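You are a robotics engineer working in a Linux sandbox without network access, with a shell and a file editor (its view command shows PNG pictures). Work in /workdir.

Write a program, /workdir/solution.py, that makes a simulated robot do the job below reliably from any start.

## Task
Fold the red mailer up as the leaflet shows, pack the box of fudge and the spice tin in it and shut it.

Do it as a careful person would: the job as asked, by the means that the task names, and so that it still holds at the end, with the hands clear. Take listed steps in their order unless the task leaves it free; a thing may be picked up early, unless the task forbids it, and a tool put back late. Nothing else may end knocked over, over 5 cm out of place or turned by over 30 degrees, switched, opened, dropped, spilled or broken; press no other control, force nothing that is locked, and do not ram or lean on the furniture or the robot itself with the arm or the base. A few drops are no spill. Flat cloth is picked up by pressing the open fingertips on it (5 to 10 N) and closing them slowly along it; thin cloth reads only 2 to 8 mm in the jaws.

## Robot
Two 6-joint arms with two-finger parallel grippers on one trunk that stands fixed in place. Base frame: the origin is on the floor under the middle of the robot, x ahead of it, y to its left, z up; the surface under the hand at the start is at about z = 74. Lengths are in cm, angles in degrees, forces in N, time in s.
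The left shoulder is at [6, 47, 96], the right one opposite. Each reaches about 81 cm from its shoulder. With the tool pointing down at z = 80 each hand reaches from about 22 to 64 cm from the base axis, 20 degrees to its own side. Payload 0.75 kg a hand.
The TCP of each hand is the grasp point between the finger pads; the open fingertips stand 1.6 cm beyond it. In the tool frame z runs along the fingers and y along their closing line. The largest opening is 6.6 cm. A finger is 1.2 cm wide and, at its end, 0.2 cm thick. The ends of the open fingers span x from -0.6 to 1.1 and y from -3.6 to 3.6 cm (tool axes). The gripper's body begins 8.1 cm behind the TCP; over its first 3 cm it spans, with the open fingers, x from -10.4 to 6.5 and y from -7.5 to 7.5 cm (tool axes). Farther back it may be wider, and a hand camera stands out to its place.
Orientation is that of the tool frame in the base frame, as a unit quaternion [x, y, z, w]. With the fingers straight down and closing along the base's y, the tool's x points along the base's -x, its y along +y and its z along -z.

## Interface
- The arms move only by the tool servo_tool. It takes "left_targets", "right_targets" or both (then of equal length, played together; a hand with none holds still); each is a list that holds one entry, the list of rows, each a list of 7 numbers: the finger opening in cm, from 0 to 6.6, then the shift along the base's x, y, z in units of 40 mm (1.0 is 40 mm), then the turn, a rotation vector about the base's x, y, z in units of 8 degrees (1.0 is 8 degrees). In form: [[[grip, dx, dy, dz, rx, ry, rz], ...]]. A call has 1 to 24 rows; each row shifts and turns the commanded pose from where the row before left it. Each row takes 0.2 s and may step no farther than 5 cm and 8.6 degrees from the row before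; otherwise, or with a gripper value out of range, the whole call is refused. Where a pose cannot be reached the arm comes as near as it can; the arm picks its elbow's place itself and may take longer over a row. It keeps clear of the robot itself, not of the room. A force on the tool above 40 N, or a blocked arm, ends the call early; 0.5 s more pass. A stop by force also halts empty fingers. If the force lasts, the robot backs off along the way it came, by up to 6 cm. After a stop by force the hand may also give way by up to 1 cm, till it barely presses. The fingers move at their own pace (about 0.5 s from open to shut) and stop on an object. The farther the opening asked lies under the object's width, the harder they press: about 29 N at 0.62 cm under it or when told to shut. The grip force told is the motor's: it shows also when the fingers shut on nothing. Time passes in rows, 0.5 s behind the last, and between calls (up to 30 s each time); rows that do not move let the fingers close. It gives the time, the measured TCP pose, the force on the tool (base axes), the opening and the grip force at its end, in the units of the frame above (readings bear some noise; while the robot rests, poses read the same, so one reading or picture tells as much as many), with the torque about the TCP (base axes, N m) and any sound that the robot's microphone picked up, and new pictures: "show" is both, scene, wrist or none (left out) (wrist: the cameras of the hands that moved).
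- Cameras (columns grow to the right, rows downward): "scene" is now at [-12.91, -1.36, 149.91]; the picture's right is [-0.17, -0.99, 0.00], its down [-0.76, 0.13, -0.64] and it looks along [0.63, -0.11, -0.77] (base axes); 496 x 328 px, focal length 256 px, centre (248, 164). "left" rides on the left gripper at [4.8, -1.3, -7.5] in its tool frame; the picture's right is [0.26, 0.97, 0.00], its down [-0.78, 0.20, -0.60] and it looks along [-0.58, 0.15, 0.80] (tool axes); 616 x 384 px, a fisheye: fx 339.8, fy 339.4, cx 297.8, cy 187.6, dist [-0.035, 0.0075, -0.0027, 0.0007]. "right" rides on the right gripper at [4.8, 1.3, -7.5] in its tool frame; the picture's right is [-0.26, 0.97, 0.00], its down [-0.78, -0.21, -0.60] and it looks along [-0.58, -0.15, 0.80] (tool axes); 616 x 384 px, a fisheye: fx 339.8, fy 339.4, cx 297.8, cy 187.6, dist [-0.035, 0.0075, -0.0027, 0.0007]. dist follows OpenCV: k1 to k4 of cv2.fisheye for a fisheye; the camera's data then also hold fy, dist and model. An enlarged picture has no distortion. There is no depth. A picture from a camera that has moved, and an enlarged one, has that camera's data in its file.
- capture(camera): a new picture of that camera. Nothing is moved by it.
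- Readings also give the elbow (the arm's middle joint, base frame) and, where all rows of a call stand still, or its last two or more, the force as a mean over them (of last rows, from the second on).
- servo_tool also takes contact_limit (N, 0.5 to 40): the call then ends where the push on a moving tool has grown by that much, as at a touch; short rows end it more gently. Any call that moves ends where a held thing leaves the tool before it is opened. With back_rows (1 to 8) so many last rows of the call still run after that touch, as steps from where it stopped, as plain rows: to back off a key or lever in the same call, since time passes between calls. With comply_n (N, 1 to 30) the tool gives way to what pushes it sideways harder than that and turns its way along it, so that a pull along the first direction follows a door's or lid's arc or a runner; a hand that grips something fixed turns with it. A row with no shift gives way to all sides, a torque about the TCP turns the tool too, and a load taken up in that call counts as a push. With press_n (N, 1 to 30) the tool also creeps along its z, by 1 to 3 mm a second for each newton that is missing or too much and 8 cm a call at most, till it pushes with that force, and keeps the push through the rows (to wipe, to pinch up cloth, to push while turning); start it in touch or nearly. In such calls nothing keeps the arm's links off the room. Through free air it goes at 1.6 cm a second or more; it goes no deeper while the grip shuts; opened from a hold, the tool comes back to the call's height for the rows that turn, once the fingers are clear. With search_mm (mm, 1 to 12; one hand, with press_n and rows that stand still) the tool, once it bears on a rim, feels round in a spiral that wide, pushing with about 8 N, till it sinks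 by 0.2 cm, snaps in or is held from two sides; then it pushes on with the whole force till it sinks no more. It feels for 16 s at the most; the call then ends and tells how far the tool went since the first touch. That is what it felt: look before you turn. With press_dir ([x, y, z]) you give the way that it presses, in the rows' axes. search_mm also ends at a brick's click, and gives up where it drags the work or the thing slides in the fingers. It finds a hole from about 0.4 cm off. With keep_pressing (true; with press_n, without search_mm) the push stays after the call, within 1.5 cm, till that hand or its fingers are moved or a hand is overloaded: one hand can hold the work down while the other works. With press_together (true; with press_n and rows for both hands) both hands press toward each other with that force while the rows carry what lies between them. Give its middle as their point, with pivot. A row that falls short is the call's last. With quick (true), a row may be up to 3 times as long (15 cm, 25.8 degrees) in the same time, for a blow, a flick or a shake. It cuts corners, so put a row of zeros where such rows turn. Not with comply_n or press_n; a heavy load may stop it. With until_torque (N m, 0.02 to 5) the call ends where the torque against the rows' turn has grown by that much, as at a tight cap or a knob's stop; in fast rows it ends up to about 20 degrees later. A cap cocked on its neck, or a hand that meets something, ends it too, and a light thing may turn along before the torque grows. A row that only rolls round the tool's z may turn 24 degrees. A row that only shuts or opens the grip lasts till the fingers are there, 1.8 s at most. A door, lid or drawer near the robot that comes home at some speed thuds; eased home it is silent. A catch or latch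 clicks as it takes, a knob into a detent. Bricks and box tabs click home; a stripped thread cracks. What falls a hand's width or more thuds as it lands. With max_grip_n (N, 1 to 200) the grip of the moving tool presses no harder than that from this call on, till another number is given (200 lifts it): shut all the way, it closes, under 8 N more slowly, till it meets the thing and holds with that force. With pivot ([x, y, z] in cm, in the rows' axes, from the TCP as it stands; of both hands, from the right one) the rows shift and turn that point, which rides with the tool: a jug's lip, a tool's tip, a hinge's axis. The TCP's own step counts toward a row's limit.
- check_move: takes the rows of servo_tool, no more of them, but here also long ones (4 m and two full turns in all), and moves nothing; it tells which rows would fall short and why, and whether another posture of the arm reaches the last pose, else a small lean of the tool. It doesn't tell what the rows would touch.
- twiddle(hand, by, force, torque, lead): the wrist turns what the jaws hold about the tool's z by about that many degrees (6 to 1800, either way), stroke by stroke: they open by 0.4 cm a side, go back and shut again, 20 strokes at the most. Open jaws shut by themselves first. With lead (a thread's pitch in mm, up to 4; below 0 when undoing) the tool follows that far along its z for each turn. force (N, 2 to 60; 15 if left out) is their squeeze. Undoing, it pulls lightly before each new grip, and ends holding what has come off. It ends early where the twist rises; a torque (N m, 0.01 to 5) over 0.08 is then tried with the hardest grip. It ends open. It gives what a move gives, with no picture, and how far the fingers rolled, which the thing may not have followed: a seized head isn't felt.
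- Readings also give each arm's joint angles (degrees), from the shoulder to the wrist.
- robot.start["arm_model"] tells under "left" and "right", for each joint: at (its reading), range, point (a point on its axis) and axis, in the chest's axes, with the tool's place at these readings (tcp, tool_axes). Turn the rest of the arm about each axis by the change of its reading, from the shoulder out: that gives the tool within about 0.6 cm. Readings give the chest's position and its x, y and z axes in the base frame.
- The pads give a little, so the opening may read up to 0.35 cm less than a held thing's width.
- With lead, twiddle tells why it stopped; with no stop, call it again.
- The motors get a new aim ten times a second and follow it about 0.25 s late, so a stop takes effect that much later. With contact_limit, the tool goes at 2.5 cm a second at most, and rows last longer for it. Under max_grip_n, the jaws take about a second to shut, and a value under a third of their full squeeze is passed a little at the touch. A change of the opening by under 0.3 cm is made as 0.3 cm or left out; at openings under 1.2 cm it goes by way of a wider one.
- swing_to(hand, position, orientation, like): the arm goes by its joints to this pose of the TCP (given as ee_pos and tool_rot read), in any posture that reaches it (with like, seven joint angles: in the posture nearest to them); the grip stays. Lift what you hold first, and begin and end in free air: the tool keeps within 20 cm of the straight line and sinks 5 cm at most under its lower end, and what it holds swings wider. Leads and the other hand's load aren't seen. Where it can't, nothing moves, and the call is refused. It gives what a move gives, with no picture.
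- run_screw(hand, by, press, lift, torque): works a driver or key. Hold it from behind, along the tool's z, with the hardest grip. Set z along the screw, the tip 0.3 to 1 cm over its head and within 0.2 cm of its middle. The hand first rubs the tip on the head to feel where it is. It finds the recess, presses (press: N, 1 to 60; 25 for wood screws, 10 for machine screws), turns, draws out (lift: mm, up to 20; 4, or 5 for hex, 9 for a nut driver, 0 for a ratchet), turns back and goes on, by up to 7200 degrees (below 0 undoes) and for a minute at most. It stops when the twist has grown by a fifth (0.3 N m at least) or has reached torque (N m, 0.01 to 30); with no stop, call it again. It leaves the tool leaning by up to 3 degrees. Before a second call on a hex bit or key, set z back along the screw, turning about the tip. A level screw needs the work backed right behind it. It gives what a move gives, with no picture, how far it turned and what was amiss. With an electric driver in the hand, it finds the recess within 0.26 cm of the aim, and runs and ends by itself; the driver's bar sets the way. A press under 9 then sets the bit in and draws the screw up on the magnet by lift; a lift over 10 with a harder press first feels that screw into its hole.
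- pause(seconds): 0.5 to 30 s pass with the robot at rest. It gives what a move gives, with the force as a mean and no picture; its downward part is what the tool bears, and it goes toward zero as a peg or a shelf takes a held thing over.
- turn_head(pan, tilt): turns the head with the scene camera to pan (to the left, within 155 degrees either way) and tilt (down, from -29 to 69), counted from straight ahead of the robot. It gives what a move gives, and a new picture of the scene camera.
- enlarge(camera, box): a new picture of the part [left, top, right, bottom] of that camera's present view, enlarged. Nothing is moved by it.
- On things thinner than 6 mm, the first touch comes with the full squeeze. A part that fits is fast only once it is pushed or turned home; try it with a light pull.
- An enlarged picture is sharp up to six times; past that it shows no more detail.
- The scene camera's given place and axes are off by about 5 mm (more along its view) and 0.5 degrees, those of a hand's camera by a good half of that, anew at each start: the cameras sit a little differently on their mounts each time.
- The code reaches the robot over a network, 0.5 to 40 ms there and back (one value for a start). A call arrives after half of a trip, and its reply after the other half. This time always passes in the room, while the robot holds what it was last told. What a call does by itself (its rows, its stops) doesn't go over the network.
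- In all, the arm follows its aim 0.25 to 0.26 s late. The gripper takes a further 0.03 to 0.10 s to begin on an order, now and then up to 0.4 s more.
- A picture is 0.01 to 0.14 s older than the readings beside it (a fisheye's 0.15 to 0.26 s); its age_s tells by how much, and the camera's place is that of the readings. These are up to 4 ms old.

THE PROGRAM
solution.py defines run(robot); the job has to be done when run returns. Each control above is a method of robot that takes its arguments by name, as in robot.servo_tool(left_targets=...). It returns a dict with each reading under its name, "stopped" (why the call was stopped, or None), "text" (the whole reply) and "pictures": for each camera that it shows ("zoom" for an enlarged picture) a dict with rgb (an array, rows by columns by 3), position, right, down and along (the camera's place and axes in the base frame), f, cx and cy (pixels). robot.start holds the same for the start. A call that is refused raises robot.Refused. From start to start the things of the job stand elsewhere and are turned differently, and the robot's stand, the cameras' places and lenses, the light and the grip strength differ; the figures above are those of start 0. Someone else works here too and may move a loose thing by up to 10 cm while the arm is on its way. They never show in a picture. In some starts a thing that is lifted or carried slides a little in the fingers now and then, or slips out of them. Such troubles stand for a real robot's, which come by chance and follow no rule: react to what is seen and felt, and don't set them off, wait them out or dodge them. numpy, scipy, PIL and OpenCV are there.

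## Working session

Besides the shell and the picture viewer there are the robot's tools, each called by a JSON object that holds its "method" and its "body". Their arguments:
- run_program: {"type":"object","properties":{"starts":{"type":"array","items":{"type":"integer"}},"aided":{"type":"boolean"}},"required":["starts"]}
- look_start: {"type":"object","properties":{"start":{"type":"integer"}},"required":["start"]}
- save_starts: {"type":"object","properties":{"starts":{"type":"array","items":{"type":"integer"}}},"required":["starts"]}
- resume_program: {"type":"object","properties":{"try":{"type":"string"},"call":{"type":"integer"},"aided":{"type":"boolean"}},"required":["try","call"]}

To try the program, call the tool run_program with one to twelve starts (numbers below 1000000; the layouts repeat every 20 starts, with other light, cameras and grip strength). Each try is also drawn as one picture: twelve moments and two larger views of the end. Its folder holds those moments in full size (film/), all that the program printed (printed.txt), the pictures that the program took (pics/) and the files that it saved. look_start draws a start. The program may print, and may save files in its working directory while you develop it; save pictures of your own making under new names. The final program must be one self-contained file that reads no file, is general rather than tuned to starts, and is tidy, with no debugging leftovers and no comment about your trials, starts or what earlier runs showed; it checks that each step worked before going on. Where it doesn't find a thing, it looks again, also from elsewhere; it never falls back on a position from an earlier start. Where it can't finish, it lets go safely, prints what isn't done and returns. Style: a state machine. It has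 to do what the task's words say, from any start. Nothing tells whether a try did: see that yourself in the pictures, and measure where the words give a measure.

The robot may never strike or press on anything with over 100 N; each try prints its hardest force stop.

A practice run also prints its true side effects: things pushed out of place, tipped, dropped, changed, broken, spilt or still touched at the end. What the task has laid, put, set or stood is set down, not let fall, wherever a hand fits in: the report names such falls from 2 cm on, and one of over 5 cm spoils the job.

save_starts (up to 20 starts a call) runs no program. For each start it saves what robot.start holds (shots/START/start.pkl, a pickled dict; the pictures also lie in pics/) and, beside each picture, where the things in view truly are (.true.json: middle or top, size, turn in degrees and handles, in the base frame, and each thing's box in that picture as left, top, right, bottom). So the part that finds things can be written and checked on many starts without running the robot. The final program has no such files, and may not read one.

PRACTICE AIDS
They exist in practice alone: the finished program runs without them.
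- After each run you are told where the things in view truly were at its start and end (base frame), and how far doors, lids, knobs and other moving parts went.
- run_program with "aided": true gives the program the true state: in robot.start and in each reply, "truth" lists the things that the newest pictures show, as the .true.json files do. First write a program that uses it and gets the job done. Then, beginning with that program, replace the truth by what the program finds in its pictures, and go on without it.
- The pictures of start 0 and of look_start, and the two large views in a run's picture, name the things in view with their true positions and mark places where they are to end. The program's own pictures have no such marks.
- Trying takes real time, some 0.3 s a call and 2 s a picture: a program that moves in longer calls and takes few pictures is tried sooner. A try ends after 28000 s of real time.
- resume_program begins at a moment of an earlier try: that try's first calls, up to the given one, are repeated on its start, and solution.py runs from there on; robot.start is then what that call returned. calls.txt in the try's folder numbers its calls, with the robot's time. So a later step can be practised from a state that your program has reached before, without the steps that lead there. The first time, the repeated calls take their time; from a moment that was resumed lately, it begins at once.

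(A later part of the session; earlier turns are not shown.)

```bash
cd /workdir && cat src/e_eyes.py src/f_poses.py src/g_plan.py
```

```text
class Eyes:
    """The cameras, with their errors taken out."""

    def __init__(self, rig):
        self.rig = rig
        self.head = None
        self.shift = np.zeros(6)
        self.gains = dict.fromkeys(("scene", *HANDS), 1.0)

    def turn_head(self, pan, tilt):
        self.head, self.shift = smoothed(self.rig.call("turn_head", pan=pan, tilt=tilt)["pictures"]["scene"]), np.zeros(6)
        return self.head

    def scene(self):
        return shifted(smoothed(self.rig.call("capture", camera="scene")["pictures"]["scene"], self.gains["scene"]), self.shift)

    def zoom(self, centre, radius):
        """An enlarged picture round a point."""
        camera, (rows, columns) = shifted(self.head, self.shift), self.head["rgb"].shape[:2]
        x, y = project(camera, centre)
        r = camera["f"] * radius / ((centre - camera["position"]) @ camera["along"])
        box = [max(0, x - 1.5 * r), max(0, y - r), min(columns, x + 1.5 * r), min(rows, y + r)]
        picture = self.rig.call("enlarge", camera="scene", box=[int(round(b)) for b in box])["pictures"]["zoom"]
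        return shifted(smoothed(picture, self.gains["scene"]), self.shift)

    def hand(self, hand):
        picture = smoothed(self.rig.call("capture", camera=hand)["pictures"][hand], self.gains[hand])
        return self.rig[hand].camera(picture, self.rig[hand].q)

    def calibrate(self, blank, aside):
        """Look at the flat blank from several sides with both hands, which end at the poses `aside`; returns where it lies."""
        rig, centre = self.rig, blank.at(0, 2)
        self.shift, self.gains, views = np.zeros(6), dict.fromkeys(self.gains, 1.0), []
        for roll, inward, ahead, height in ((0, 0, 0, 90), (55, 0, 10, 86), (55, 25, -10, 88), (-35, 10, -15, 85), (-35, -15, 15, 89)):
            goals = {}
            for hand in HANDS:
                s = -MIRROR[hand]
                R = rot_x(-s * inward) @ rot_y(ahead) @ rot_z(-s * roll) @ tool_frame(-UP, [0, 1, 0])
                p = np.array([centre[0] - 1 - 3 * (roll < 0), centre[1] + s * (16 if roll > 0 else 12), height])
                for _ in range(30):
                    if rig[hand].can_reach([(p, R, OPEN)], 6):
                        break
                    p = p + unit((np.array([36, 26 * s, height]) - p))
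                goals[hand] = (p, R, OPEN)
            rig.travel(goals, settle=2, show="wrist")
            views += [(hand, rig[hand].q.copy(), smoothed(rig.reply["pictures"][hand])) for hand in HANDS]
        rig.travel(aside)
        views.append(("scene", None, self.zoom(blank.at(0, 7), 24)))
        blank, self.shift, good = calibrate(rig, views, blank)
        print("   calibration", good)  # dev
        if min(good["left"], good["right"]) < 3 or not good["scene"]:
            raise Trouble("could not calibrate the cameras on the blank")
        for name in self.gains:
            gains = [table_gains(picture if name == "scene" else rig[name].camera(picture, q), blank) for own, q, picture in views if own == name]
            self.gains[name] = np.median([g for g in gains if g is not None] or [np.ones(3)], 0)
        return blank

    def follow_mailer(self, mailer, hands, slack, loose):
        """Where the mailer is now; each hand that looks also corrects its own place."""
        cameras = [self.zoom(mailer.at(0, 5, 2), 20)] + [self.hand(hand) for hand in hands]
        if mismatch(mailer, cameras[0]) > 0.12:
            print("   mismatch", f1(mismatch(mailer, cameras[0]), 2))  # dev
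            found = find_mailer(self.scene(), mailer, 36)
            if found is None:
                raise Trouble("lost sight of the mailer")
            if mismatch(found, cameras[0]) < mismatch(mailer, cameras[0]) - 0.04:
                mailer, slack, cameras[0] = found, 1.2, self.zoom(found.at(0, 5, 2), 20)
        for name, doubt in loose.items():
            if doubt > 6:
                mailer = scan(mailer, cameras, name, 2.5 * doubt)
        doubts = [[0.03] * 6] + [[0.2] * 3 + [0.15] * 3] * len(hands)
        mailer, shifts, counts = track(mailer, cameras, doubts, slack, {name: min(doubt, 6) for name, doubt in loose.items()})
        for hand, camera, shift, count in zip(hands, cameras[1:], shifts[1:], counts[1:]):
            arm = self.rig[hand]
            if count >= 25:
                arm.base = arm.base + shift[:3] + np.cross(np.radians(shift[3:]), arm.tips - camera["position"])
        self.last = (shifts, counts, mismatch(mailer, cameras[0]))  # dev
        return mailer


# --------------------------------------------------------------------------
# Hand poses on the mailer m; level vectors and spots are in its own axes
# --------------------------------------------------------------------------
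HAND_OF = {"L": "left", "R": "right"}
OTHER = {"left": "right", "right": "left", "L": "R", "R": "L"}

Fold = namedtuple("Fold", "name hinge out length camera lean opening force")
FRONT_WALL = Fold("front", (3.5, -5.4), (0, -1), 6.5, (-1, 0), (8, -9), OPEN, 12.5)
FRONT_EDGE = FRONT_WALL._replace(lean=(1, -11))
BACK_EARS = {side: Fold("back ear " + side, (s * 8.48, 7.2), (s, 0), 4.97, (0, -1), (13 * s, 0), 3.2, 8) for side, s in SIDES.items()}
SIDE_WALLS = {side: Fold("inner " + side, (s * 15.33, -0.5), (s, 0), 6.95, (0, 1), (9 * s, -3), 4.6, 10) for side, s in SIDES.items()}

Pin = namedtuple("Pin", "hand spot lean roll")
FRONT_PINS = Pin("left", (2.5, 3.3), (-20, 20), 270), Pin("left", (-4.0, 3.3), (-20, 20), 270)
EAR_PINS = {"R": Pin("left", (-4.0, 2.0), (-18, 0), 345), "L": Pin("right", (4.0, 2.0), (18, 0), 195)}

FRONT_CREASE, EAR_CREASE, FRONT_REST, BACK_HALFWAY, FLAP_ANGLE = 149.0, 162.0, 86.0, 37.0, 114.0
FIRST_PINCHES = {"L": ((1.8, 3.2), 18), "R": ((1.8, 3.2), 5)}
SECOND_PINCH = (3.2, 3.1), 30

SWEEP = ((4.0, -2.8, 1.5), (4.0, -0.8, 2.0), (3.9, 0.8, 3.6), (3.2, 2.2, 5.0), (1.8, 3.3, 5.0), (0.2, 3.6, 5.0),
         (-1.4, 3.1, 5.0), (-2.4, 2.2, 3.6), (-2.9, 1.2, 2.0), (-2.9, 0.3, SHUT))
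EAR_SWEEP = ((4.0, -2.1, SHUT), (4.0, -0.4, 1.2), (3.9, 0.8, 2.2), (3.2, 2.2, 3.6), (1.8, 3.3, 4.7), (0.2, 3.6, 5.0),
             (-1.4, 3.1, 4.5), (-2.4, 2.2, 3.5), (-2.9, 1.2, 2.0), (-2.9, 0.3, SHUT))
LEAVING = (*SWEEP[8:3:-1], (7.0, 3.0, 5.0))
FLAP_SWEEP = ((4.8, -2.8, 1.5), (4.8, -0.8, 2.0), (4.8, 1.4, 4.0), (4.5, 3.3, 6.0), (3.4, 4.7, OPEN), (1.8, 5.1, OPEN), (0.0, 4.8, 6.2))
FLAP_SPOT = 0.5

PAD = TIP - [0.0, 0.0, 0.65]
PITCH = 13.0
PACKED = {FUDGE: (-3.3, 0.45, 9.0), TIN: (3.5, 0.4, -9.0)}


def toward_shoulder(hand, point):
    return unit((SHOULDER[hand] - point) * [1, 1, 0])


def frame(m, lean, closing, camera):
    return hand_frame(*(m.axes @ [*vector, 0.0] for vector in (lean, closing, camera)))


def carried(pose, m, place):
    """A pose that rides with the mailer from m to another place."""
    turn = place.axes @ m.axes.T
    return place.at(0, 0) + turn @ (pose[0] - m.at(0, 0)), turn @ pose[1], pose[2]


def pinning(m, pin):
    """Shut fingertips on the base."""
    return tips_at(m.at(*pin.spot, CARD), frame(m, pin.lean, (-sind(pin.roll), cosd(pin.roll)), (cosd(pin.roll), sind(pin.roll))))


def finger_at(m, fold, angle, gap=0.0, depth=0.0):
    """The outer finger bears on a panel that stands at an angle.

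    The fingertip reaches past the panel's edge by depth; gap keeps the pad away from the panel.
    """
    out, R = m.axes @ [*fold.out, 0.0], frame(m, fold.lean, fold.out, fold.camera)
    along, face = out * cosd(angle) + UP * sind(angle), out * sind(angle) - UP * cosd(angle)
    point = m.at(*fold.hinge, CARD / 2) + fold.length * along + CARD / 2 * face
    if angle < 90 - np.dot(fold.lean, fold.out):
        point = point + depth * R[:, 2] + gap * out
    else:
        point = point - depth * along + gap * face
    return tips_at(point, R, fold.opening, out)


def edge_angle(m, fold):
    """How steeply the line from a crease to the free edge beyond it rises."""
    R, t = m.panel_poses()[fold.name]
    edge = R @ [*(np.array(fold.hinge) + fold.length * np.array(fold.out)), 0.0] + t - m.at(*fold.hinge, CARD / 2)
    return np.degrees(np.arctan2(edge[2], edge @ m.axes @ [*fold.out, 0.0]))


def sweep_round(crease, out, ahead, R, steps):
    """One finger sweeps a panel round its crease, from `out` through `ahead`, and pinches it flat."""
    return [tips_at(crease + a * out + b * ahead, R, opening, ahead) for a, b, opening in steps]


def ear_sweep(m, side, steps=EAR_SWEEP):
    """The sweep of a front ear, which ends pinched to the standing wall."""
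    s, (U, V, _) = SIDES[side], m.axes.T
    up, inward = UP * sind(FRONT_REST) - V * cosd(FRONT_REST), V * sind(FRONT_REST) + UP * cosd(FRONT_REST)
    R = from_rotvec((90 - FRONT_REST) * U) @ frame(m, (s * 13, 0), (0, 1), (-s, 0))
    return sweep_round(m.at(s * 8.48, -5.4, CARD / 2) + 3.0 * up, s * U, inward, R, steps)


def front_pinch(m, side):
    """Open astride the front wall, nearly shut, and shut on it."""
    return ear_sweep(m, side, ((-2.9, 1.8, 3.3), (-2.9, 0.75, 1.5), (-2.9, 0.0, SHUT)))


def back_ear_pinch(m, side, spot, lean):
    """A spot of a back ear between the fingertips; spot counts up the wall and away from it."""
    along, height = rot_z(m.angles["back"])[:2, :2] @ spot
    return tips_at(m.at(SIDES[side] * 8.48, 5.4 + along, CARD / 2 + height), frame(m, (0, lean), (1, 0), (0, -SIDES[side])))


def round_back_crease(m, pose, angle):
    hinge, turn = m.at(0, 5.4, CARD / 2), from_rotvec(angle * m.axes[:, 0])
    return hinge + turn @ (pose[0] - hinge), turn @ pose[1], pose[2]


def astride(m, side, height, opening, inward=0.0):
    """A finger on each side of the line where a side's ears stand."""
    return tips_at(m.at(SIDES[side] * (8.48 - inward), 1.5, height), frame(m, (0, -18), (1, 0), (0, 1)), opening)


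def side_frame(m, side, lean, back=-9.0):
    return frame(m, (SIDES[side] * lean, back), (1, 0), (0, 1))


def side_point(m, side, outer, top, inner, reach, gap=0.0):
    """A point on the outside of a side's inner wall, `reach` from its crease."""
    total = outer + top + inner
    links = ((6.5, outer), (0.69, outer + top), (reach, total), (CARD / 2 + gap, total - 90))
    out, height = sum(length * np.array([cosd(angle), sind(angle)]) for length, angle in links)
    return m.at(SIDES[side] * (8.83 + out), -0.5, CARD / 2 + height)


def side_push(m, side, outer, top, inner, depth, gap=0.0, opening=4.6):
    """The outer finger bears on a side's edge, or on its face once that is steep enough."""
    lean, out = np.interp(outer, [0, 60], [9, 16]), SIDES[side] * m.axes[:, 0]
    R = side_frame(m, side, lean, np.interp(outer, [0, 50], [-3, -9]))
    if outer + top + inner < 90 - lean:
        point = side_point(m, side, outer, top, inner, 6.26) + depth * R[:, 2] + gap * out
    else:
        point = side_point(m, side, outer, top, inner, 6.26 - depth, gap)
    return tips_at(point, R, opening, out)


def side_roll(m, side, outer, top, inner, reach, lean, opening=None, gap=0.0):
    """The inner finger bears on the inner wall; the other one stays on the outer wall unless an opening is given."""
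    point, out = side_point(m, side, outer, top, inner, reach, gap), SIDES[side] * m.axes[:, 0]
    opening = opening or (m.at(SIDES[side] * 9.1, 0) - point) @ out / cosd(lean)
    return tips_at(point, side_frame(m, side, lean), opening, -out)


def side_foot(m, side, opening):
    """Astride a rolled side, the outer pad at its foot."""
    return tips_at(m.at(SIDES[side] * 9.05, -0.5, 0.75), side_frame(m, side, 2), opening, SIDES[side] * m.axes[:, 0])


def wall_pinch(m, side, height, opening):
    """Astride a finished side wall."""
    return tips_at(m.at(SIDES[side] * 8.48, -0.5, height), side_frame(m, side, 0), opening)


def wall_top(m):
    """The fingertips on top of the right wall, clear of the lid's way."""
    return tips_at(m.at(8.65, -1.5, 6.8), frame(m, (25, 0), (1, 0), (0, 1)), 0.6)


def wing_sweep(m, side, steps):
    """The sweep of a wing, with the fingers coming nearly level from its side."""
    s, (R, t) = SIDES[side], m.panel_poses()["lid"]
    out, up, ahead = s * R[:, 0], R[:, 1], R[:, 2]
    tool = tool_frame(-out * sind(72) - up * cosd(72), ahead)
    return sweep_round(R @ [s * 7.75, 18.2, 0] + t, out, ahead, tool if tool[2, 0] < 0 else tool @ rot_z(180), steps)


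def lid_frame(m, lean):
    """Tool axes for the left hand over the lid; lean is toward the back."""
    return from_rotvec(-lean * m.axes[:, 0]) @ frame(m, (-18, 0), (0, 1), (1, 0))


def flap_sweep(m):
    """A pose beside the flap, then the sweep."""
    R, t = m.panel_poses()["lid"]
    sweep = sweep_round(R @ [FLAP_SPOT, 22.38, 0] + t, R[:, 1], R[:, 2], lid_frame(m, 0), FLAP_SWEEP)
    return [moved(sweep[0], -9 * R[:, 0]), *sweep]


def wedge(m, lid):
    """One fingertip on the folded flap and the other on the back of the lid."""
    poses = m.changed(angles={"lid": lid, "flap": FLAP_ANGLE}).panel_poses()
    front, ridge = (R @ [FLAP_SPOT, v, -CARD / 2] + t for (R, t), v in ((poses["flap"], 25.9), (poses["lid"], 22.38)))
    R, normal = lid_frame(m, -min(26.0, lid / 2)), poses["lid"][0][:, 2]
    return tips_at(front, R, min(OPEN, abs((ridge - front) @ normal / (R[:, 1] @ normal))), -m.axes[:, 1])


def on_lid(m, lid, reach, lean, opening=OPEN):
    """The open hand with its rear fingertip on the lid."""
    R, t = m.changed(angles={"lid": lid}).panel_poses()["lid"]
    return tips_at(R @ [FLAP_SPOT, 11.9 + reach, -CARD / 2] + t, lid_frame(m, lean), opening, m.axes[:, 1])


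def side_view(m):
    """The left hand's camera sees the box from its side."""
    return tips_at(m.at(-20.0, 0.0, 9.0), frame(m, (-12, 0), (0, 1), (-1, 0)), OPEN)


def lid_front(m):
    return tips_at(m.at(0, -3.6, 6.8), lid_frame(m, 5))


def grasp_at(item, pitch, opening=OPEN):
    """The pads beside an item's middle; the fisheye is on its +x side and the hand leans the other way."""
    R = hand_frame(-pitch * item.R[:, 0], item.R[:, 1], item.R[:, 0])
    return item.p - R @ PAD, R, opening


def packed(m, goods, back=0.0):
    """An item just over its place in the box, tilted so that the hand leans away from the near wall."""
    u, v, tilt = PACKED[goods]
    return Item(goods, m.at(u, v - back, CARD + goods.height / 2 + 0.4), m.axes @ rot_y(tilt) @ rot_z(90))


# --------------------------------------------------------------------------
# Choosing where on the table each stage of the job is done
# --------------------------------------------------------------------------
Stage = namedtuple("Stage", "poses angles card supports")
EASY = 2.0
ORIGIN = Mailer(0.0, 0.0, 0.0)


def card_points(m):
    return m.edges(m.at(0, 0, 50))[0][::4]


def build_stages():
    """For each stage, with the mailer at the origin: key poses, the creases at its start, the card's extent, spots that bear a load."""
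    flat = ORIGIN
    front = flat.changed(angles={"front": FRONT_REST})
    eared = front.changed(angles={name: 100.0 for name in PANELS if "ear" in name})
    half, walled = eared.changed(angles={"back": BACK_HALFWAY}), eared.changed(angles={"back": 90.0})
    box = flat.changed(angles={name: 90.0 for name in PANELS if name.split()[0] in ("front", "back", "outer", "top", "inner")})

    def stage(shapes, folds=(), left=(), right=()):
        spots = [np.add(fold.hinge, (fold.length + 0.5) * np.array(fold.out)) for fold in folds] + [(-7, -4), (7, -4), (-7, 4), (7, 4)]
        return Stage([("left", pose) for pose in left] + [("right", pose) for pose in right], shapes[0].angles,
                     np.concatenate([card_points(m) for m in shapes]), np.array([flat.at(*spot) for spot in spots]))

    def lifted(pose, by=8.0):
        return [pose, moved(pose, by * UP)]

    def prying(fold):
        return [moved(finger_at(flat, fold, 0, 1.6), 0.3 * UP), moved(finger_at(flat, fold, 0, 0.8), 9 * UP)]

    def creasing(fold, angle):
        return prying(fold) + [finger_at(flat, fold, a, 0, 1.3) for a in (angle, 130, 110, 80)] + [moved(finger_at(flat, fold, 85, 1.2, 1.3), 5 * UP)]

    def sweeping(side):
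        return lifted(ear_sweep(flat, side)[0], 6) + ear_sweep(flat, side)[2::2]

    def holding(side):
        return lifted(front_pinch(flat, side)[0], 6)

    def halfway(side):
        return lifted(round_back_crease(flat, back_ear_pinch(flat, side, *FIRST_PINCHES[side]), BACK_HALFWAY + 1), 6)

    def back_ear(side):
        return (creasing(BACK_EARS[side], EAR_CREASE) + lifted(pinning(flat, EAR_PINS[OTHER[side]]))
                + lifted(back_ear_pinch(flat, side, *FIRST_PINCHES[side]), 7) + halfway(side)[:1])

    def siding(side):
        pushes = ((30, 10, 38, 1.6), (60, 10, 33, 2.2), (90, 7, 22, 5.1, 0, OPEN), (92, 60, 34, 5.1, 0, OPEN), (92, 102, 34, 5.1, 0, OPEN))
        return prying(SIDE_WALLS[side]) + [side_push(flat, side, *push) for push in pushes] + lifted(side_foot(flat, side, 4.2), 10)

    def winging(side):
        return wing_sweep(box, side, ((8.5, 2.5, 5.0), (8.0, -2.8, 1.5), *SWEEP[::2]))

    second = back_ear_pinch(half, "L", *SECOND_PINCH)
    packing = [moved(grasp_at(packed(box, goods, back), PITCH, goods.width + 0.7), height * UP)
               for goods in PACKED for height, back in ((0, 0), (7.3, 2))]
    return {
        "front wall": stage([flat, front], [FRONT_WALL], [pose for pin in FRONT_PINS for pose in lifted(pinning(flat, pin))],
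                            prying(FRONT_EDGE) + creasing(FRONT_WALL, FRONT_CREASE) + holding("R")),
        "left front ear": stage([front], left=sweeping("L") + holding("L"), right=holding("R")),
        "right front ear": stage([front], left=holding("L"), right=sweeping("R")),
        "back ears": stage([eared, half], BACK_EARS.values(), back_ear("L") + holding("L"), back_ear("R")),
        "left side": stage([half, walled], [SIDE_WALLS["L"]],
                           halfway("L") + lifted(second, 5) + lifted(round_back_crease(flat, second, 56), 10) + siding("L"),
                           halfway("R") + lifted(astride(flat, "R", CARD, 3.0, 0.4), 10)),
        "right side": stage([walled.changed(angles={"outer L": 90.0})], [SIDE_WALLS["R"]], lifted(wall_pinch(flat, "L", 0.8, 3.0)), siding("R")),
        "pack left": stage([box], left=packing),
        "pack right": stage([box], right=packing),
        "lid": stage([box], left=winging("L") + flap_sweep(box)[::2] + [wedge(box, 30), wedge(box, 70), on_lid(box, 88, 6.8, 6), lid_front(box)],
                     right=winging("R") + [wall_top(box)]),
    }


STAGES = build_stages()
PLACES = [(x, y, yaw) for x in np.arange(27.0, 42.0, 0.5) for y in np.arange(-4.0, 17.0, 2) for yaw in np.arange(-110.0, -34.0, 5)]


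def laid(points, place):
    """Points given for the mailer at the origin, for the mailer at a place."""
    return points @ place.axes.T + [place.x, place.y, 0.0]


def apart(a, b):
    """A rough length of the way from one place of the mailer to another."""
    return np.hypot(a.x - b.x, a.y - b.y) + 0.2 * abs(wrap(a.yaw - b.yaw))


class Plan:
    """A place of the mailer for each stage, and ways between places."""

    def __init__(self, rig, room):
        self.rig, self.room, self.places = rig, room, {}
        last = Mailer(32.0, 6.0, -70.0)
        for name in STAGES:
            last = self.places[name] = self.best_place(name, last)

    def card_gap(self, points):
        """How far the card keeps from the things on the table and from the robot; what lies flat passes below its platform."""
        return min(self.room.gap(points), (points[:, 0] - PLATFORM_EDGE + 6.0 * (points[:, 2] < TABLE + 1)).min())

    def ease(self, name, place, enough=-np.inf):
        """The least of a stage's margins at a place, roughly in cm; the search ends once it is below `enough`."""
        stage = STAGES[name]
        ease = min(EASY, self.card_gap(laid(stage.card, place)) + 0.3, 0.5 - self.room.past_edge(laid(stage.supports, place)).max())
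        for hand, pose in stage.poses:
            if ease < enough:
                break
            pose = carried(pose, ORIGIN, place)
            q = self.rig[hand].joints(*pose[:2])
            if q is None:
                return -9.0
            ease = min(ease, joint_margin(q) / 4, platform_gap((*forward(hand, q), pose[2])) - 0.6, self.room.gap(hand_cloud(pose)))
        return ease

    def best_place(self, name, near):
        best, score = near, self.ease(name, near)
        for place in sorted((Mailer(*place) for place in PLACES), key=lambda place: apart(place, near)):
            cost = 0.2 + 0.05 * apart(place, near)
            if EASY - cost < score:
                break
            value = self.ease(name, place, score + cost) - cost
            if value > score:
                best, score = place, value
        return best

    def suits(self, name, m):
        """Whether a stage can be done where the mailer lies."""
        return self.ease(name, m) > min(1.2, self.ease(name, self.places[name]) - 0.5)

    def way(self, m, goal, holds=()):
        """Places on a way, bowed round what stands on the table, that the (hand, pose) in holds can follow."""
        change, card = np.array([goal.x - m.x, goal.y - m.y, wrap(goal.yaw - m.yaw)]), card_points(Mailer(0, 0, 0, m.angles))
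        count = int(np.ceil(max(np.hypot(*change[:2]) / 0.7, abs(change[2]) / 2.0, 2)))

        def bowed(bow):
            return [m.changed(f * change + 4 * f * (1 - f) * np.array(bow)) for f in np.linspace(0, 1, count + 1)]

        def cost(bow):
            places = bowed(bow)[1:-1:1 + count // 12]
            crowding = np.mean([max(0.0, 1.5 - self.card_gap(laid(card, place))) ** 2 for place in places])
            stuck = sum(not self.rig[hand].can_reach([carried(pose, m, place) for place in places], 1.0) for hand, pose in holds)
            return crowding + 100 * stuck + 0.01 * np.linalg.norm(bow)

        return bowed(min(((x, y, f * change[2]) for x in (0, -1.5, -3, -6) for y in (0, -4, 4) for f in (0, -0.25, 0.25)), key=cost))

    def swept(self, m):
        """The map cells that the card or the fingers will pass low over."""
        outlines = []
        for name, stage in STAGES.items():
            goal = self.places[name]
            shapes = [corners for place in self.way(Mailer(m.x, m.y, m.yaw, stage.angles), goal) for corners in place.corners()]
            shapes += [cloud[cloud[:, 2] < TABLE + 3.0] for _, pose in stage.poses for cloud in [hand_cloud(carried(pose, ORIGIN, goal))]]
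            outlines += [cv2.convexHull(points[:, :2].astype("f4"))[:, 0] for points in shapes if (points[:, 2] < TABLE + 3.0).any()]
            m = goal
        return footprint(outlines)
```

```bash
cd /workdir && cat src/h_moves.py src/i_fold.py
```

```text
# --------------------------------------------------------------------------
# Getting the hands to the mailer, holding it and moving it about
# --------------------------------------------------------------------------
ASIDE = {hand: (np.array([27.0, -50.0 * s, 97.0]), tool_frame(-UP, [0, 1, 0]), OPEN) for hand, s in MIRROR.items()}


class Moves:
    """What both hands do at every stage."""

    def __init__(self, rig):
        self.rig, self.eyes = rig, Eyes(rig)
        self.mailer = self.room = self.plan = None

    def expect(self, angles):
        self.mailer = self.mailer.changed(angles=angles)

    def look(self, *hands, slack=0.8, loose=()):
        """Bring the mailer's place and its loose creases up to date; with little slack it must not have moved far."""
        before = self.mailer
        self.mailer = self.eyes.follow_mailer(before, hands, slack, dict(loose))
        if slack < 1.0 and apart(before, self.mailer) > 4.0:
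            raise Trouble("the mailer is not where it was")

    def rest_pose(self, hand):
        s = -MIRROR[hand]
        return np.array([31.0, 5.0 + 27.0 * s, 95.0]), hand_frame([0, 0, 0], [1, 0, 0], [0, -s, 0]), self.rig[hand].grip

    def rise(self, *hands, height=84.0, **options):
        """Up until the fingertips are at a height: straight, or slanting as little as the other hand and the arms' reach allow."""
        low = [self.rig[hand] for hand in hands if self.rig[hand].tips[2] < height - 0.5]
        for ahead, aside in ((0, 0), (0, 0.15), (0.2, 0.15), (0, 0.4), (0.4, 0.4), (0, 0.8)) if low else ():
            ways = {arm.hand: through([arm.pose, moved(arm.pose, (height - arm.tips[2]) * np.array([ahead, -aside * MIRROR[arm.hand], 1.0]))], 2.5) for arm in low}
            if not self.rig.hindrance(ways):
                self.rig.follow(ways, free=True, **options)
                return
        if low:
            raise Trouble("found no way up for the hands")

    def leeway(self, pose, other):
        """How far a hand keeps from the other hand, the robot's platform, the mailer and the things on the table."""
        return min(hands_gap(pose, other), platform_gap(pose), self.mailer.clearance([pose]), self.room.gap(hand_cloud(pose)))

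    def route(self, hand, goal, other=None):
        """A way through free air, straight by the joints or round by some roomy poses."""
        arm, other = self.rig[hand], other or self.rig[OTHER[hand]].pose
        start = arm.target
        need = min(1.5, self.leeway(start, other) - 0.3, self.leeway(goal, other) - 0.3)
        floor = min((p + R @ TIP)[2] for p, R, _ in (start, goal)) - 1.0
        aside, rest = np.array([-1.0, -7.0 * MIRROR[hand], 3.0]), self.rest_pose(hand)
        for stops in ([], [moved(start, 4 * UP)], [moved(goal, 4 * UP)], [moved(start, aside)], [moved(goal, aside)],
                      [moved(start, aside), moved(goal, aside)], [moved(start, 2 * aside), moved(goal, 2 * aside)], [rest],
                      [moved(start, aside), rest, moved(goal, aside)], [moved(start, 8 * UP), rest, moved(goal, 8 * UP)],
                      [moved(start, 2 * aside), rest, moved(goal, 2 * aside)]):
            if arm.can_reach(stops):
                poses = [start, *stops, goal]
                way = [pose for a, b in zip(poses, poses[1:]) for pose in arm.joint_way(b, a)]
                if all(self.leeway(pose, other) > need and (pose[0] + pose[1] @ TIP)[2] > floor for pose in way):
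                    return way
        raise Trouble(f"found no free way for the {hand} hand")

    def travel(self, goals):
        """Move hands through free air, together where their ways keep apart."""
        if len(goals) == 2:
            try:
                ways = {hand: self.route(hand, goals[hand], goals[OTHER[hand]]) for hand in HANDS}
            except Trouble:
                ways = None
            if ways and min(hands_gap(*[way[min(k, len(way) - 1)] for way in ways.values()]) for k in range(max(map(len, ways.values())))) > 2:
                self.rig.follow(ways, free=True)
                return
        for hand in sorted(goals, key=lambda hand: -hands_gap(goals[hand], self.rig[OTHER[hand]].pose)):
            self.rig.follow({hand: self.route(hand, goals[hand])}, free=True)

    def withdraw(self, *hands):
        self.rise(*hands)
        goals = {hand: self.rest_pose(hand) for hand in hands}
        self.travel({hand: goal for hand, goal in goals.items() if steps_between(self.rig[hand].pose, goal, 2.0, 8.0) > 1})

    def come_down(self, poses, above=0.7, height=83.0):
        """Bring hands from above to a little over some poses."""
        self.travel({hand: moved(pose, UP * max(above + 1, height - (pose[0] + pose[1] @ TIP)[2])) for hand, pose in poses.items()})
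        for gap, step in ((above + 1, 2.5), (above, 0.6)):
            self.rig.follow({hand: through([self.rig[hand].target, moved(pose, UP * gap)], step) for hand, pose in poses.items()}, free=True)

    def push_down(self, hand, force, **options):
        """Push straight down; the soft arm needs a command that slants toward its shoulder for that."""
        return self.rig.press(hand, force, unit(-UP + 0.3 * toward_shoulder(hand, self.rig[hand].tips)), **options)

    def hold_down(self, hand, force):
        """From a light touch, build up a push that lasts."""
        for _ in range(3):
            if not (self.push_down(hand, force / 2, rows=4) or self.push_down(hand, force, keep_pressing=True)):
                return
        raise Trouble(f"the {hand} hand could not hold the mailer down")

    def touch(self, hand):
        """Lower the fingertips onto flat card, and correct the hand's own height by that."""
        arm = self.rig[hand]
        for _ in range(3):
            self.push_down(hand, 4)
            R = arm.pose[1]
            error = TABLE + CARD - (arm.tips[2] - 0.5 * abs(R[2, 0]) - (arm.width / 2 + 0.1) * abs(R[2, 1]))
            print("   touch", hand, f1(error, 2))  # dev
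            if error > -0.9:
                arm.base[2] += min(error, 0.8)
                return
        raise Trouble(f"something is in the way of the {hand} fingertips")

    def let_go(self, hand, opening=None, height=84.0):
        """Take the load off a hand, open it and lift it clear."""
        arm = self.rig[hand]
        if arm.force[2] > 12:
            self.push_down(hand, 3)
        if opening is not None:
            self.rig.follow({hand: [moved(arm.target, 0, opening)]}, settle=3, max_grip_n=200)
        self.rise(hand, height=height)

    def pin(self, pin):
        """Hold the base down with shut fingertips."""
        self.come_down({pin.hand: pinning(self.mailer, pin)}, above=0.5)
        self.touch(pin.hand)
        self.hold_down(pin.hand, 21)
        self.note("pinned")

    def clamp(self, hand):
        """Pinch what stands between the fingers, with their tips pressed on the base."""
        self.push_down(hand, 4)
        self.rig[hand].grip = SHUT
        self.push_down(hand, 5, rows=8, max_grip_n=200)
        self.hold_down(hand, 18)
        self.note("clamped")

    def check_pinch(self, hand, what, layers):
        if not layers * CARD - 0.2 < self.rig[hand].width < layers * CARD + 0.45:
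            raise Trouble(f"the {hand} hand missed {what}")

    def carry(self, hands, stage):
        """Slide the mailer to a stage's place with the hands that pinch it."""
        m, goal = self.mailer, self.plan.places[stage]
        if apart(m, goal) < 0.6:
            return
        holds = [(hand, self.rig[hand].target) for hand in hands]
        places = self.plan.way(m, goal, holds)
        ways = {hand: [carried(pose, m, place) for place in places[1:]] for hand, pose in holds}
        for free in set(HANDS) - set(hands):
            if min(hands_gap(pose, self.rig[free].pose) for pose in ways[OTHER[free]]) < 1.5:
                self.withdraw(free)
        self.rig.follow(ways, settle=2)
        self.mailer = places[-1]
        self.note("carried")

    def slide_ways(self, places):
        """A way for a fingertip of each hand on flat card, along as many of some places as the hands can follow."""
        m, options = places[0], {hand: [] for hand in HANDS}
        spots = [("base", 0, 0), ("lid", 0, 17), ("flap", 0, 25)] + [(f"{name} {side}", s * u, v) for side, s in SIDES.items()
                                                                     for name, u, v in (("outer", 12, 0), ("inner", 19, 0), ("wing", 10.5, 17.5))]
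        panels = m.panel_poses()
        for name, *spot in spots + [("base", -5.5, 0.5), ("base", 5.5, 0.5)]:
            points = [place.at(*spot, CARD) for place in places]
            for hand in HANDS if panels[name][0][2, 2] > 0.998 else ():
                for lean in (0, 15, 30):
                    poses = [tips_at(point, hand_frame(lean * back, np.cross(UP, back), back)) for point in points for back in [toward_shoulder(hand, point)]]
                    count = next((k for k, (point, pose) in enumerate(zip(points, poses)) if self.room.past_edge(point) > -1.0
                                  or self.room.gap(hand_cloud(pose)) < 1.5 or not self.rig[hand].can_reach([pose, moved(pose, 9 * UP)], 5)), len(poses))
                    if count > 2 and m.clearance([poses[0], poses[0]]) > 1.0:
                        options[hand].append((40.0 * count / len(poses) - 0.1 * lean, spot, poses[:count]))
                    if count == len(poses):
                        break
        pairs = sorted(((min(a[0], b[0]) + 0.6 * min(np.hypot(*np.subtract(a[1], b[1])), 32), a[2], b[2])
                        for a in options["left"] for b in options["right"]), key=lambda pair: -pair[0])
        for _, left, right in pairs:
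            both = list(zip(left, right))
            if all(a[0][1] > b[0][1] and hands_gap(a, b) > 2.5 for a, b in both[::4] + both[-1:]):
                return {"left": left[:len(both)], "right": right[:len(both)]}
        raise Trouble("found no way to slide the blank")

    def slide(self, goal):
        """Slide the blank toward a place with a fingertip of each hand on it."""
        rig, ways = self.rig, self.slide_ways(self.plan.way(self.mailer, goal))
        self.come_down({hand: ways[hand][0] for hand in HANDS}, above=1.5)
        self.look()
        rig.follow({hand: through([rig[hand].target, moved(ways[hand][0], 0.5 * UP)], 0.6) for hand in HANDS}, free=True)
        for hand in HANDS:
            self.touch(hand)
            self.push_down(hand, 9)
        before = np.array([rig[hand].tips for hand in HANDS])
        ways = {hand: [moved(pose, UP * (rig[hand].tips[2] - TABLE - CARD)) for pose in ways[hand][1:]] for hand in HANDS}
        for _ in range(4):
            rig.follow(ways, settle=1, press_n=9, press_dir=[0.0, 0.0, -1.0])
            self.note("sliding")
            if max(np.linalg.norm((ways[hand][-1][0] - rig[hand].pose[0])[:2]) for hand in HANDS) < 0.3:
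                break
            ways = {hand: through([rig[hand].pose, ways[hand][-1]], 0.5) for hand in HANDS}
        after = np.array([rig[hand].tips for hand in HANDS])
        turn = wrap(np.degrees(np.angle(complex(*(after[0] - after[1])[:2]) / complex(*(before[0] - before[1])[:2]))))
        centre = after.mean(0) + rot_z(turn) @ (self.mailer.at(0, 0) - before.mean(0))
        self.mailer = Mailer(centre[0], centre[1], self.mailer.yaw + turn, self.mailer.angles)
        self.withdraw(*HANDS)

    def move_box(self, stage):
        """Take the box by a finished side wall and slide it to a stage's place."""
        m = self.mailer
        for side, hand in HAND_OF.items():
            pose = wall_pinch(m, side, 4.0, 3.0)
            ends = [pose, carried(pose, m, self.plan.places[stage])]
            if m.angles["inner " + side] > 80 and self.rig[hand].can_reach(ends + [moved(end, 6 * UP) for end in ends]):
                self.come_down({hand: pose}, above=0.0, height=84.0)
                self.rig.follow({hand: [moved(pose, 0, SHUT)]}, settle=4, max_grip_n=200)
                self.check_pinch(hand, "the side wall", 3)
                self.carry([hand], stage)
                self.let_go(hand, 3.0)
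                self.withdraw(hand)
                return
        raise Trouble("cannot reach the box to move it")

    def bring(self, stage):
        """See to it that the mailer lies where a stage can be done."""
        for _ in range(6):
            if self.plan.suits(stage, self.mailer):
                return
            self.withdraw(*HANDS)
            if self.mailer.angles["inner L"] > 80:
                self.move_box(stage)
            else:
                self.slide(self.plan.places[stage])
            self.look(slack=1.5)
        raise Trouble("could not bring the mailer into reach")


# --------------------------------------------------------------------------
# Folding the walls
# --------------------------------------------------------------------------
class Folding(Moves):
    """Moves on the walls and their ears."""

    def edge_height(self, fold):
        return fold.length * sind(max(0.0, min(edge_angle(self.mailer, fold), 90.0)))

    def lift_edge(self, hand, fold, last, force):
        """Press a pad against a panel's edge and rise with it to an angle; says whether the edge came along."""
        m, arm, clear = self.mailer, self.rig[hand], self.edge_height(fold)
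        first, inward = np.degrees(np.arcsin(clear / fold.length)), -m.axes @ [*fold.out, 0.0]
        contact = finger_at(m, fold, first, 0.0, min(1.2, clear - 0.3))
        self.rig.line(hand, moved(contact, 0.5 * UP - 0.9 * inward), moved(contact, 0.1 * UP - 0.7 * inward), step=0.5, free=True)
        if clear < 0.9:
            self.rig.press(hand, 3.0, -UP, rows=9)
        level = arm.pose[0][2]

        def drawn_in(height):
            return fold.length * cosd(first) - np.sqrt(fold.length**2 - min(clear + height, 0.95 * fold.length) ** 2)

        self.rig.nudge(hand, ((contact[0] - arm.pose[0]) @ inward + force / 8) * inward)
        for _ in range(24):
            risen, felt = arm.pose[0][2] - level, -arm.force @ inward
            print(f"      risen {risen:.2f} ahead {(arm.pose[0] - contact[0]) @ inward - drawn_in(risen):.2f} F {f1(arm.force,0)}")  # dev
            if (arm.pose[0] - contact[0]) @ inward > drawn_in(risen) + 1.5 + min(1.2, clear):
                break
            if clear + risen > fold.length * sind(last) - 0.2:
                self.note("lifted")
                return True
            step = (0.5 if risen < 1.5 else 0.8) * (felt > 0.8 * force - 1)
            follow = drawn_in(risen + step) - drawn_in(risen)
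            self.rig.nudge(hand, step * UP + (follow + np.clip((force - felt) / 12, -0.3, 0.5)) * inward)
        self.note("slipped")
        return False

    def let_edge_go(self, hand, fold):
        arm, out = self.rig[hand], self.mailer.axes @ [*fold.out, 0.0]
        self.rig.line(hand, moved(arm.pose, ((finger_at(self.mailer, fold, 0, 1.6)[0] - arm.pose[0]) @ out) * out), step=0.8, free=True)

    def pry(self, hand, fold):
        """Bend a flat panel up just enough for a pad to get below its edge."""
        for attempt in range(7):
            if self.rig[hand].tips[2] > TABLE + 6:
                self.come_down({hand: finger_at(self.mailer, fold, 0.0, 0.8)}, above=1.5)
            elif attempt:
                self.rig.line(hand, moved(finger_at(self.mailer, fold, 0.0, 1.0), 1.5 * UP), step=1.5, free=True)
            self.look(hand, loose={fold.name: 8} if self.mailer.angles[fold.name] else {})
            if self.edge_height(fold) > 0.9:
                return
            lifted = self.lift_edge(hand, fold, 40, fold.force)
            self.let_edge_go(hand, fold)
            self.expect({fold.name: 15.0 if lifted else 5.0})
            if lifted:
                return
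        raise Trouble(f"could not lift the edge of the panel '{fold.name}'")

    def get_under(self, hand, fold, angle):
        """Raise a pried panel on a pad."""
        for _ in range(4):
            ready = finger_at(self.mailer, fold, edge_angle(self.mailer, fold), 1.0)
            self.rig.line(hand, moved(ready, 0.5 * UP), step=1.5, free=True)
            self.look(hand, loose={fold.name: 8})
            pried = self.edge_height(fold) > 0.9
            lifted = self.lift_edge(hand, fold, angle, 4.5 if pried else fold.force)
            if lifted and pried:
                return
            self.let_edge_go(hand, fold)
            self.expect({fold.name: max(self.mailer.angles[fold.name], 18.0 if lifted else 5.0)})
        raise Trouble(f"could not get under the panel '{fold.name}'")

    def crease(self, hand, fold, angle, seconds):
        """Fold a pried panel well over, hold it there so that the crease sets, and let it come back."""
        self.get_under(hand, fold, 48)
        m, rest = self.mailer, 0.6 * (angle - 13)
        depth = min(1.3, fold.length * sind(55) - (self.rig[hand].pose[0] - finger_at(m, fold, 0)[0])[2])
        self.rig.follow({hand: [finger_at(m, fold, a, 0.0, np.interp(a, [55, 80], [max(0.6, depth), 1.3]))
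                                for a in (*range(57, int(angle) - 3, 6), angle)]}, settle=2)
        self.rig.call("pause", seconds=seconds)
        self.note("creased")
        back = [(a, 0.0) for a in np.arange(angle - 10, rest, -14)] + [(rest, 0.6), (rest, 1.2)]
        self.rig.follow({hand: [finger_at(m, fold, a, gap, 1.3) for a, gap in back]}, free=True)
        self.rise(hand)
        self.expect({fold.name: rest + 4})

    def pinch_front_wall(self, side):
        hand, (ready, *pinch) = HAND_OF[side], front_pinch(self.mailer, side)
        self.come_down({hand: ready}, above=0.0)
        self.rig.line(hand, *pinch, step=0.5, settle=4, max_grip_n=200)
        self.note("wall pinched")
        self.check_pinch(hand, "the front wall", 1)
        self.expect({"front": FRONT_REST})

    def fold_front_ear(self, side):
        """Sweep a front ear round with one finger, pinch it to the wall for a moment and let it come back upright."""
        hand, sweep = HAND_OF[side], ear_sweep(self.mailer, side)
        self.come_down({hand: sweep[0]}, above=0.0)
        self.rig.follow({hand: through(sweep[:-1], 0.7)})
        self.rig.line(hand, sweep[-1], step=0.5, settle=1, max_grip_n=200)
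        self.note("ear pinched")
        self.check_pinch(hand, "the front ear", 2)
        self.rig.line(hand, *sweep[-2:3:-1], step=1.0, free=True)
        self.rise(hand)
        self.expect({"front ear " + side: 94.0})
        self.note("ear left")

    def release_front_wall(self, side):
        hand = HAND_OF[side]
        self.rig.line(hand, *front_pinch(self.mailer, side)[1::-1], step=0.7, free=True)
        self.rise(hand)

    def pinch_back_ears(self, pinches):
        """pinches: for each side, the spot and the hand's lean."""
        poses = {HAND_OF[side]: back_ear_pinch(self.mailer, side, *pinch) for side, pinch in pinches.items()}
        self.come_down({hand: moved(pose, -0.6 * MIRROR[hand] * self.mailer.axes[:, 0], 3.2) for hand, pose in poses.items()}, above=0.0, height=84.0)
        self.rig.follow({hand: through([self.rig[hand].target, pose], 0.2) for hand, pose in poses.items()}, settle=3, max_grip_n=200)
        self.note("ears pinched")
        for side in pinches:
            self.check_pinch(HAND_OF[side], "the back ear", 1)
            self.expect({"back ear " + side: 90.0})

    def turn_back_wall(self, hands, goal, within, limit):
        """Turn the back wall up by pinched ears until it is seen at an angle; the table keeps the base from turning along."""
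        m, turned = self.mailer, 0.0
        poses = {hand: self.rig[hand].target for hand in hands}
        for _ in range(4):
            lack = goal - self.mailer.angles["back"]
            if abs(lack) < within:
                return
            step = min(lack, limit - turned)
            angles = turned + np.linspace(0, step, 2 + int(abs(step) / 3))[1:]
            self.rig.follow({hand: [round_back_crease(m, pose, angle) for angle in angles] for hand, pose in poses.items()}, settle=1)
            turned += step
            self.expect({"back": goal - 1})
            self.note("back wall")
            self.look(loose={"back": 6})
        if abs(goal - self.mailer.angles["back"]) > 3 * within:
            raise Trouble("could not raise the back wall")

    def clamp_ears(self):
        """From astride them, clamp the right ears: that holds the mailer and its back wall."""
        m, arm = self.mailer, self.rig["right"]
        self.push_down("right", 3)
        self.rig.line("right", moved(arm.pose, 0.8 * UP), astride(m, "R", 1.2, 1.2), astride(m, "R", 0.8, 1.2), step=0.4, free=True)
        self.clamp("right")
        self.check_pinch("right", "the ears", 1)
        self.expect({"back ear R": 90.0, "front ear R": 90.0})

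    def raise_side(self, side):
        """Bend a side up against the ears and fold the strip at its top over, so that both creases set."""
        hand, fold = HAND_OF[side], SIDE_WALLS[side]
        self.pry(hand, fold)
        self.get_under(hand, fold, 40)
        m = self.mailer
        self.rig.follow({hand: [side_push(m, side, a, 10, 35, np.interp(a, [3, 45], [1.0, 1.5]), 0.0, np.interp(a, [50, 80], [4.6, OPEN]))
                                for a in np.arange(3, 88, 3)]})
        self.note("upright")
        steps = ((78, 7, 26, 1.5), (68, 4, 19, 1.5), (66, 4, 18, 3.3), (66, 4, 18, 5.1), (78, 5, 19, 5.1), (90, 7, 22, 5.1))
        self.rig.line(hand, *[side_push(m, side, *step, 0.0, OPEN) for step in steps], step=0.5)
        self.note("raised")
        self.rig.follow({hand: [side_push(m, side, 92, top, 34, 5.1, -0.15, OPEN) for top in np.arange(12, 103, 5)]})
        self.rig.call("pause", seconds=5)
        self.note("top folded")
        back = ((88, 88, 24, 0), (82, 76, 20, 0), (76, 66, 18, 0), (70, 58, 16, 0), (62, 52, 15, 0), (54, 50, 14, 0), (48, 48, 13, 0.8))
        self.rig.follow({hand: [side_push(m, side, *angles, 5.1, gap, OPEN) for *angles, gap in back]}, free=True)
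        self.rise(hand, height=90.0)
        self.expect({"outer " + side: 88.0, "top " + side: 45.0, "inner " + side: 18.0, "front ear " + side: 93.0, "back ear " + side: 93.0})
        self.note("side raised")

    def roll_side(self, side):
        """Push a creased side upright and roll its inner wall over the ears."""
        m, hand = self.mailer, HAND_OF[side]
        self.come_down({hand: side_roll(m, side, 50, 50, 15, 3.0, 18, OPEN, 2.5)}, above=0.0, height=88.0)
        self.rig.line(hand, *[side_roll(m, side, *angles, 3.0, 18, OPEN, 0.3) for angles in ((50, 50, 15), (65, 54, 18), (78, 58, 21), (91, 62, 23))], step=0.5)
        steps = ((70, 25, 3.0, 18), (86, 32, 3.3, 16), (93, 41, 4.0, 12), (95, 50, 5.2, 6))
        self.rig.line(hand, *[side_roll(m, side, 91, *step) for step in steps], side_foot(m, side, 4.2), step=0.4)
        self.note("down")
        self.touch(hand)
        for opening in (2.6, 1.8, 1.2):
            self.rig.line(hand, side_foot(m, side, opening), step=0.1)
        self.note("rolled")

    def seat_wall(self, side, heard):
        """Drag a rolled inner wall down between the pads till its tabs click; heard counts the clicks before the roll."""
        hand = HAND_OF[side]
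        rig, arm = self.rig, self.rig[hand]
        for squeeze, height in ((9, 2.4), (12, 2.8), (16, 3.4), (7, 3.4), (12, 3.8), (16, 4.2), (16, 4.2)):
            if rig.clicks > heard:
                break
            loose = arm.width + 0.5
            rig.line(hand, moved(arm.pose, 0, loose), moved(arm.pose, (TABLE + height - arm.tips[2]) * UP, loose), step=0.4)
            rig.follow({hand: [moved(arm.target, 0, SHUT)]}, settle=6, max_grip_n=squeeze)
            self.note("squeezed")
            rig.line(hand, moved(arm.target, (height - 0.4) * (0.2 * toward_shoulder(hand, arm.tips) - UP)), step=0.3)
            self.note("dragged")
        if rig.clicks == heard:
            raise Trouble(f"the tabs of the {hand} wall did not click")
        self.expect({f"{name} {side}": 90.0 for name in ("outer", "top", "inner", "front ear", "back ear")} | {"front": 89.0, "back": 89.0})
```

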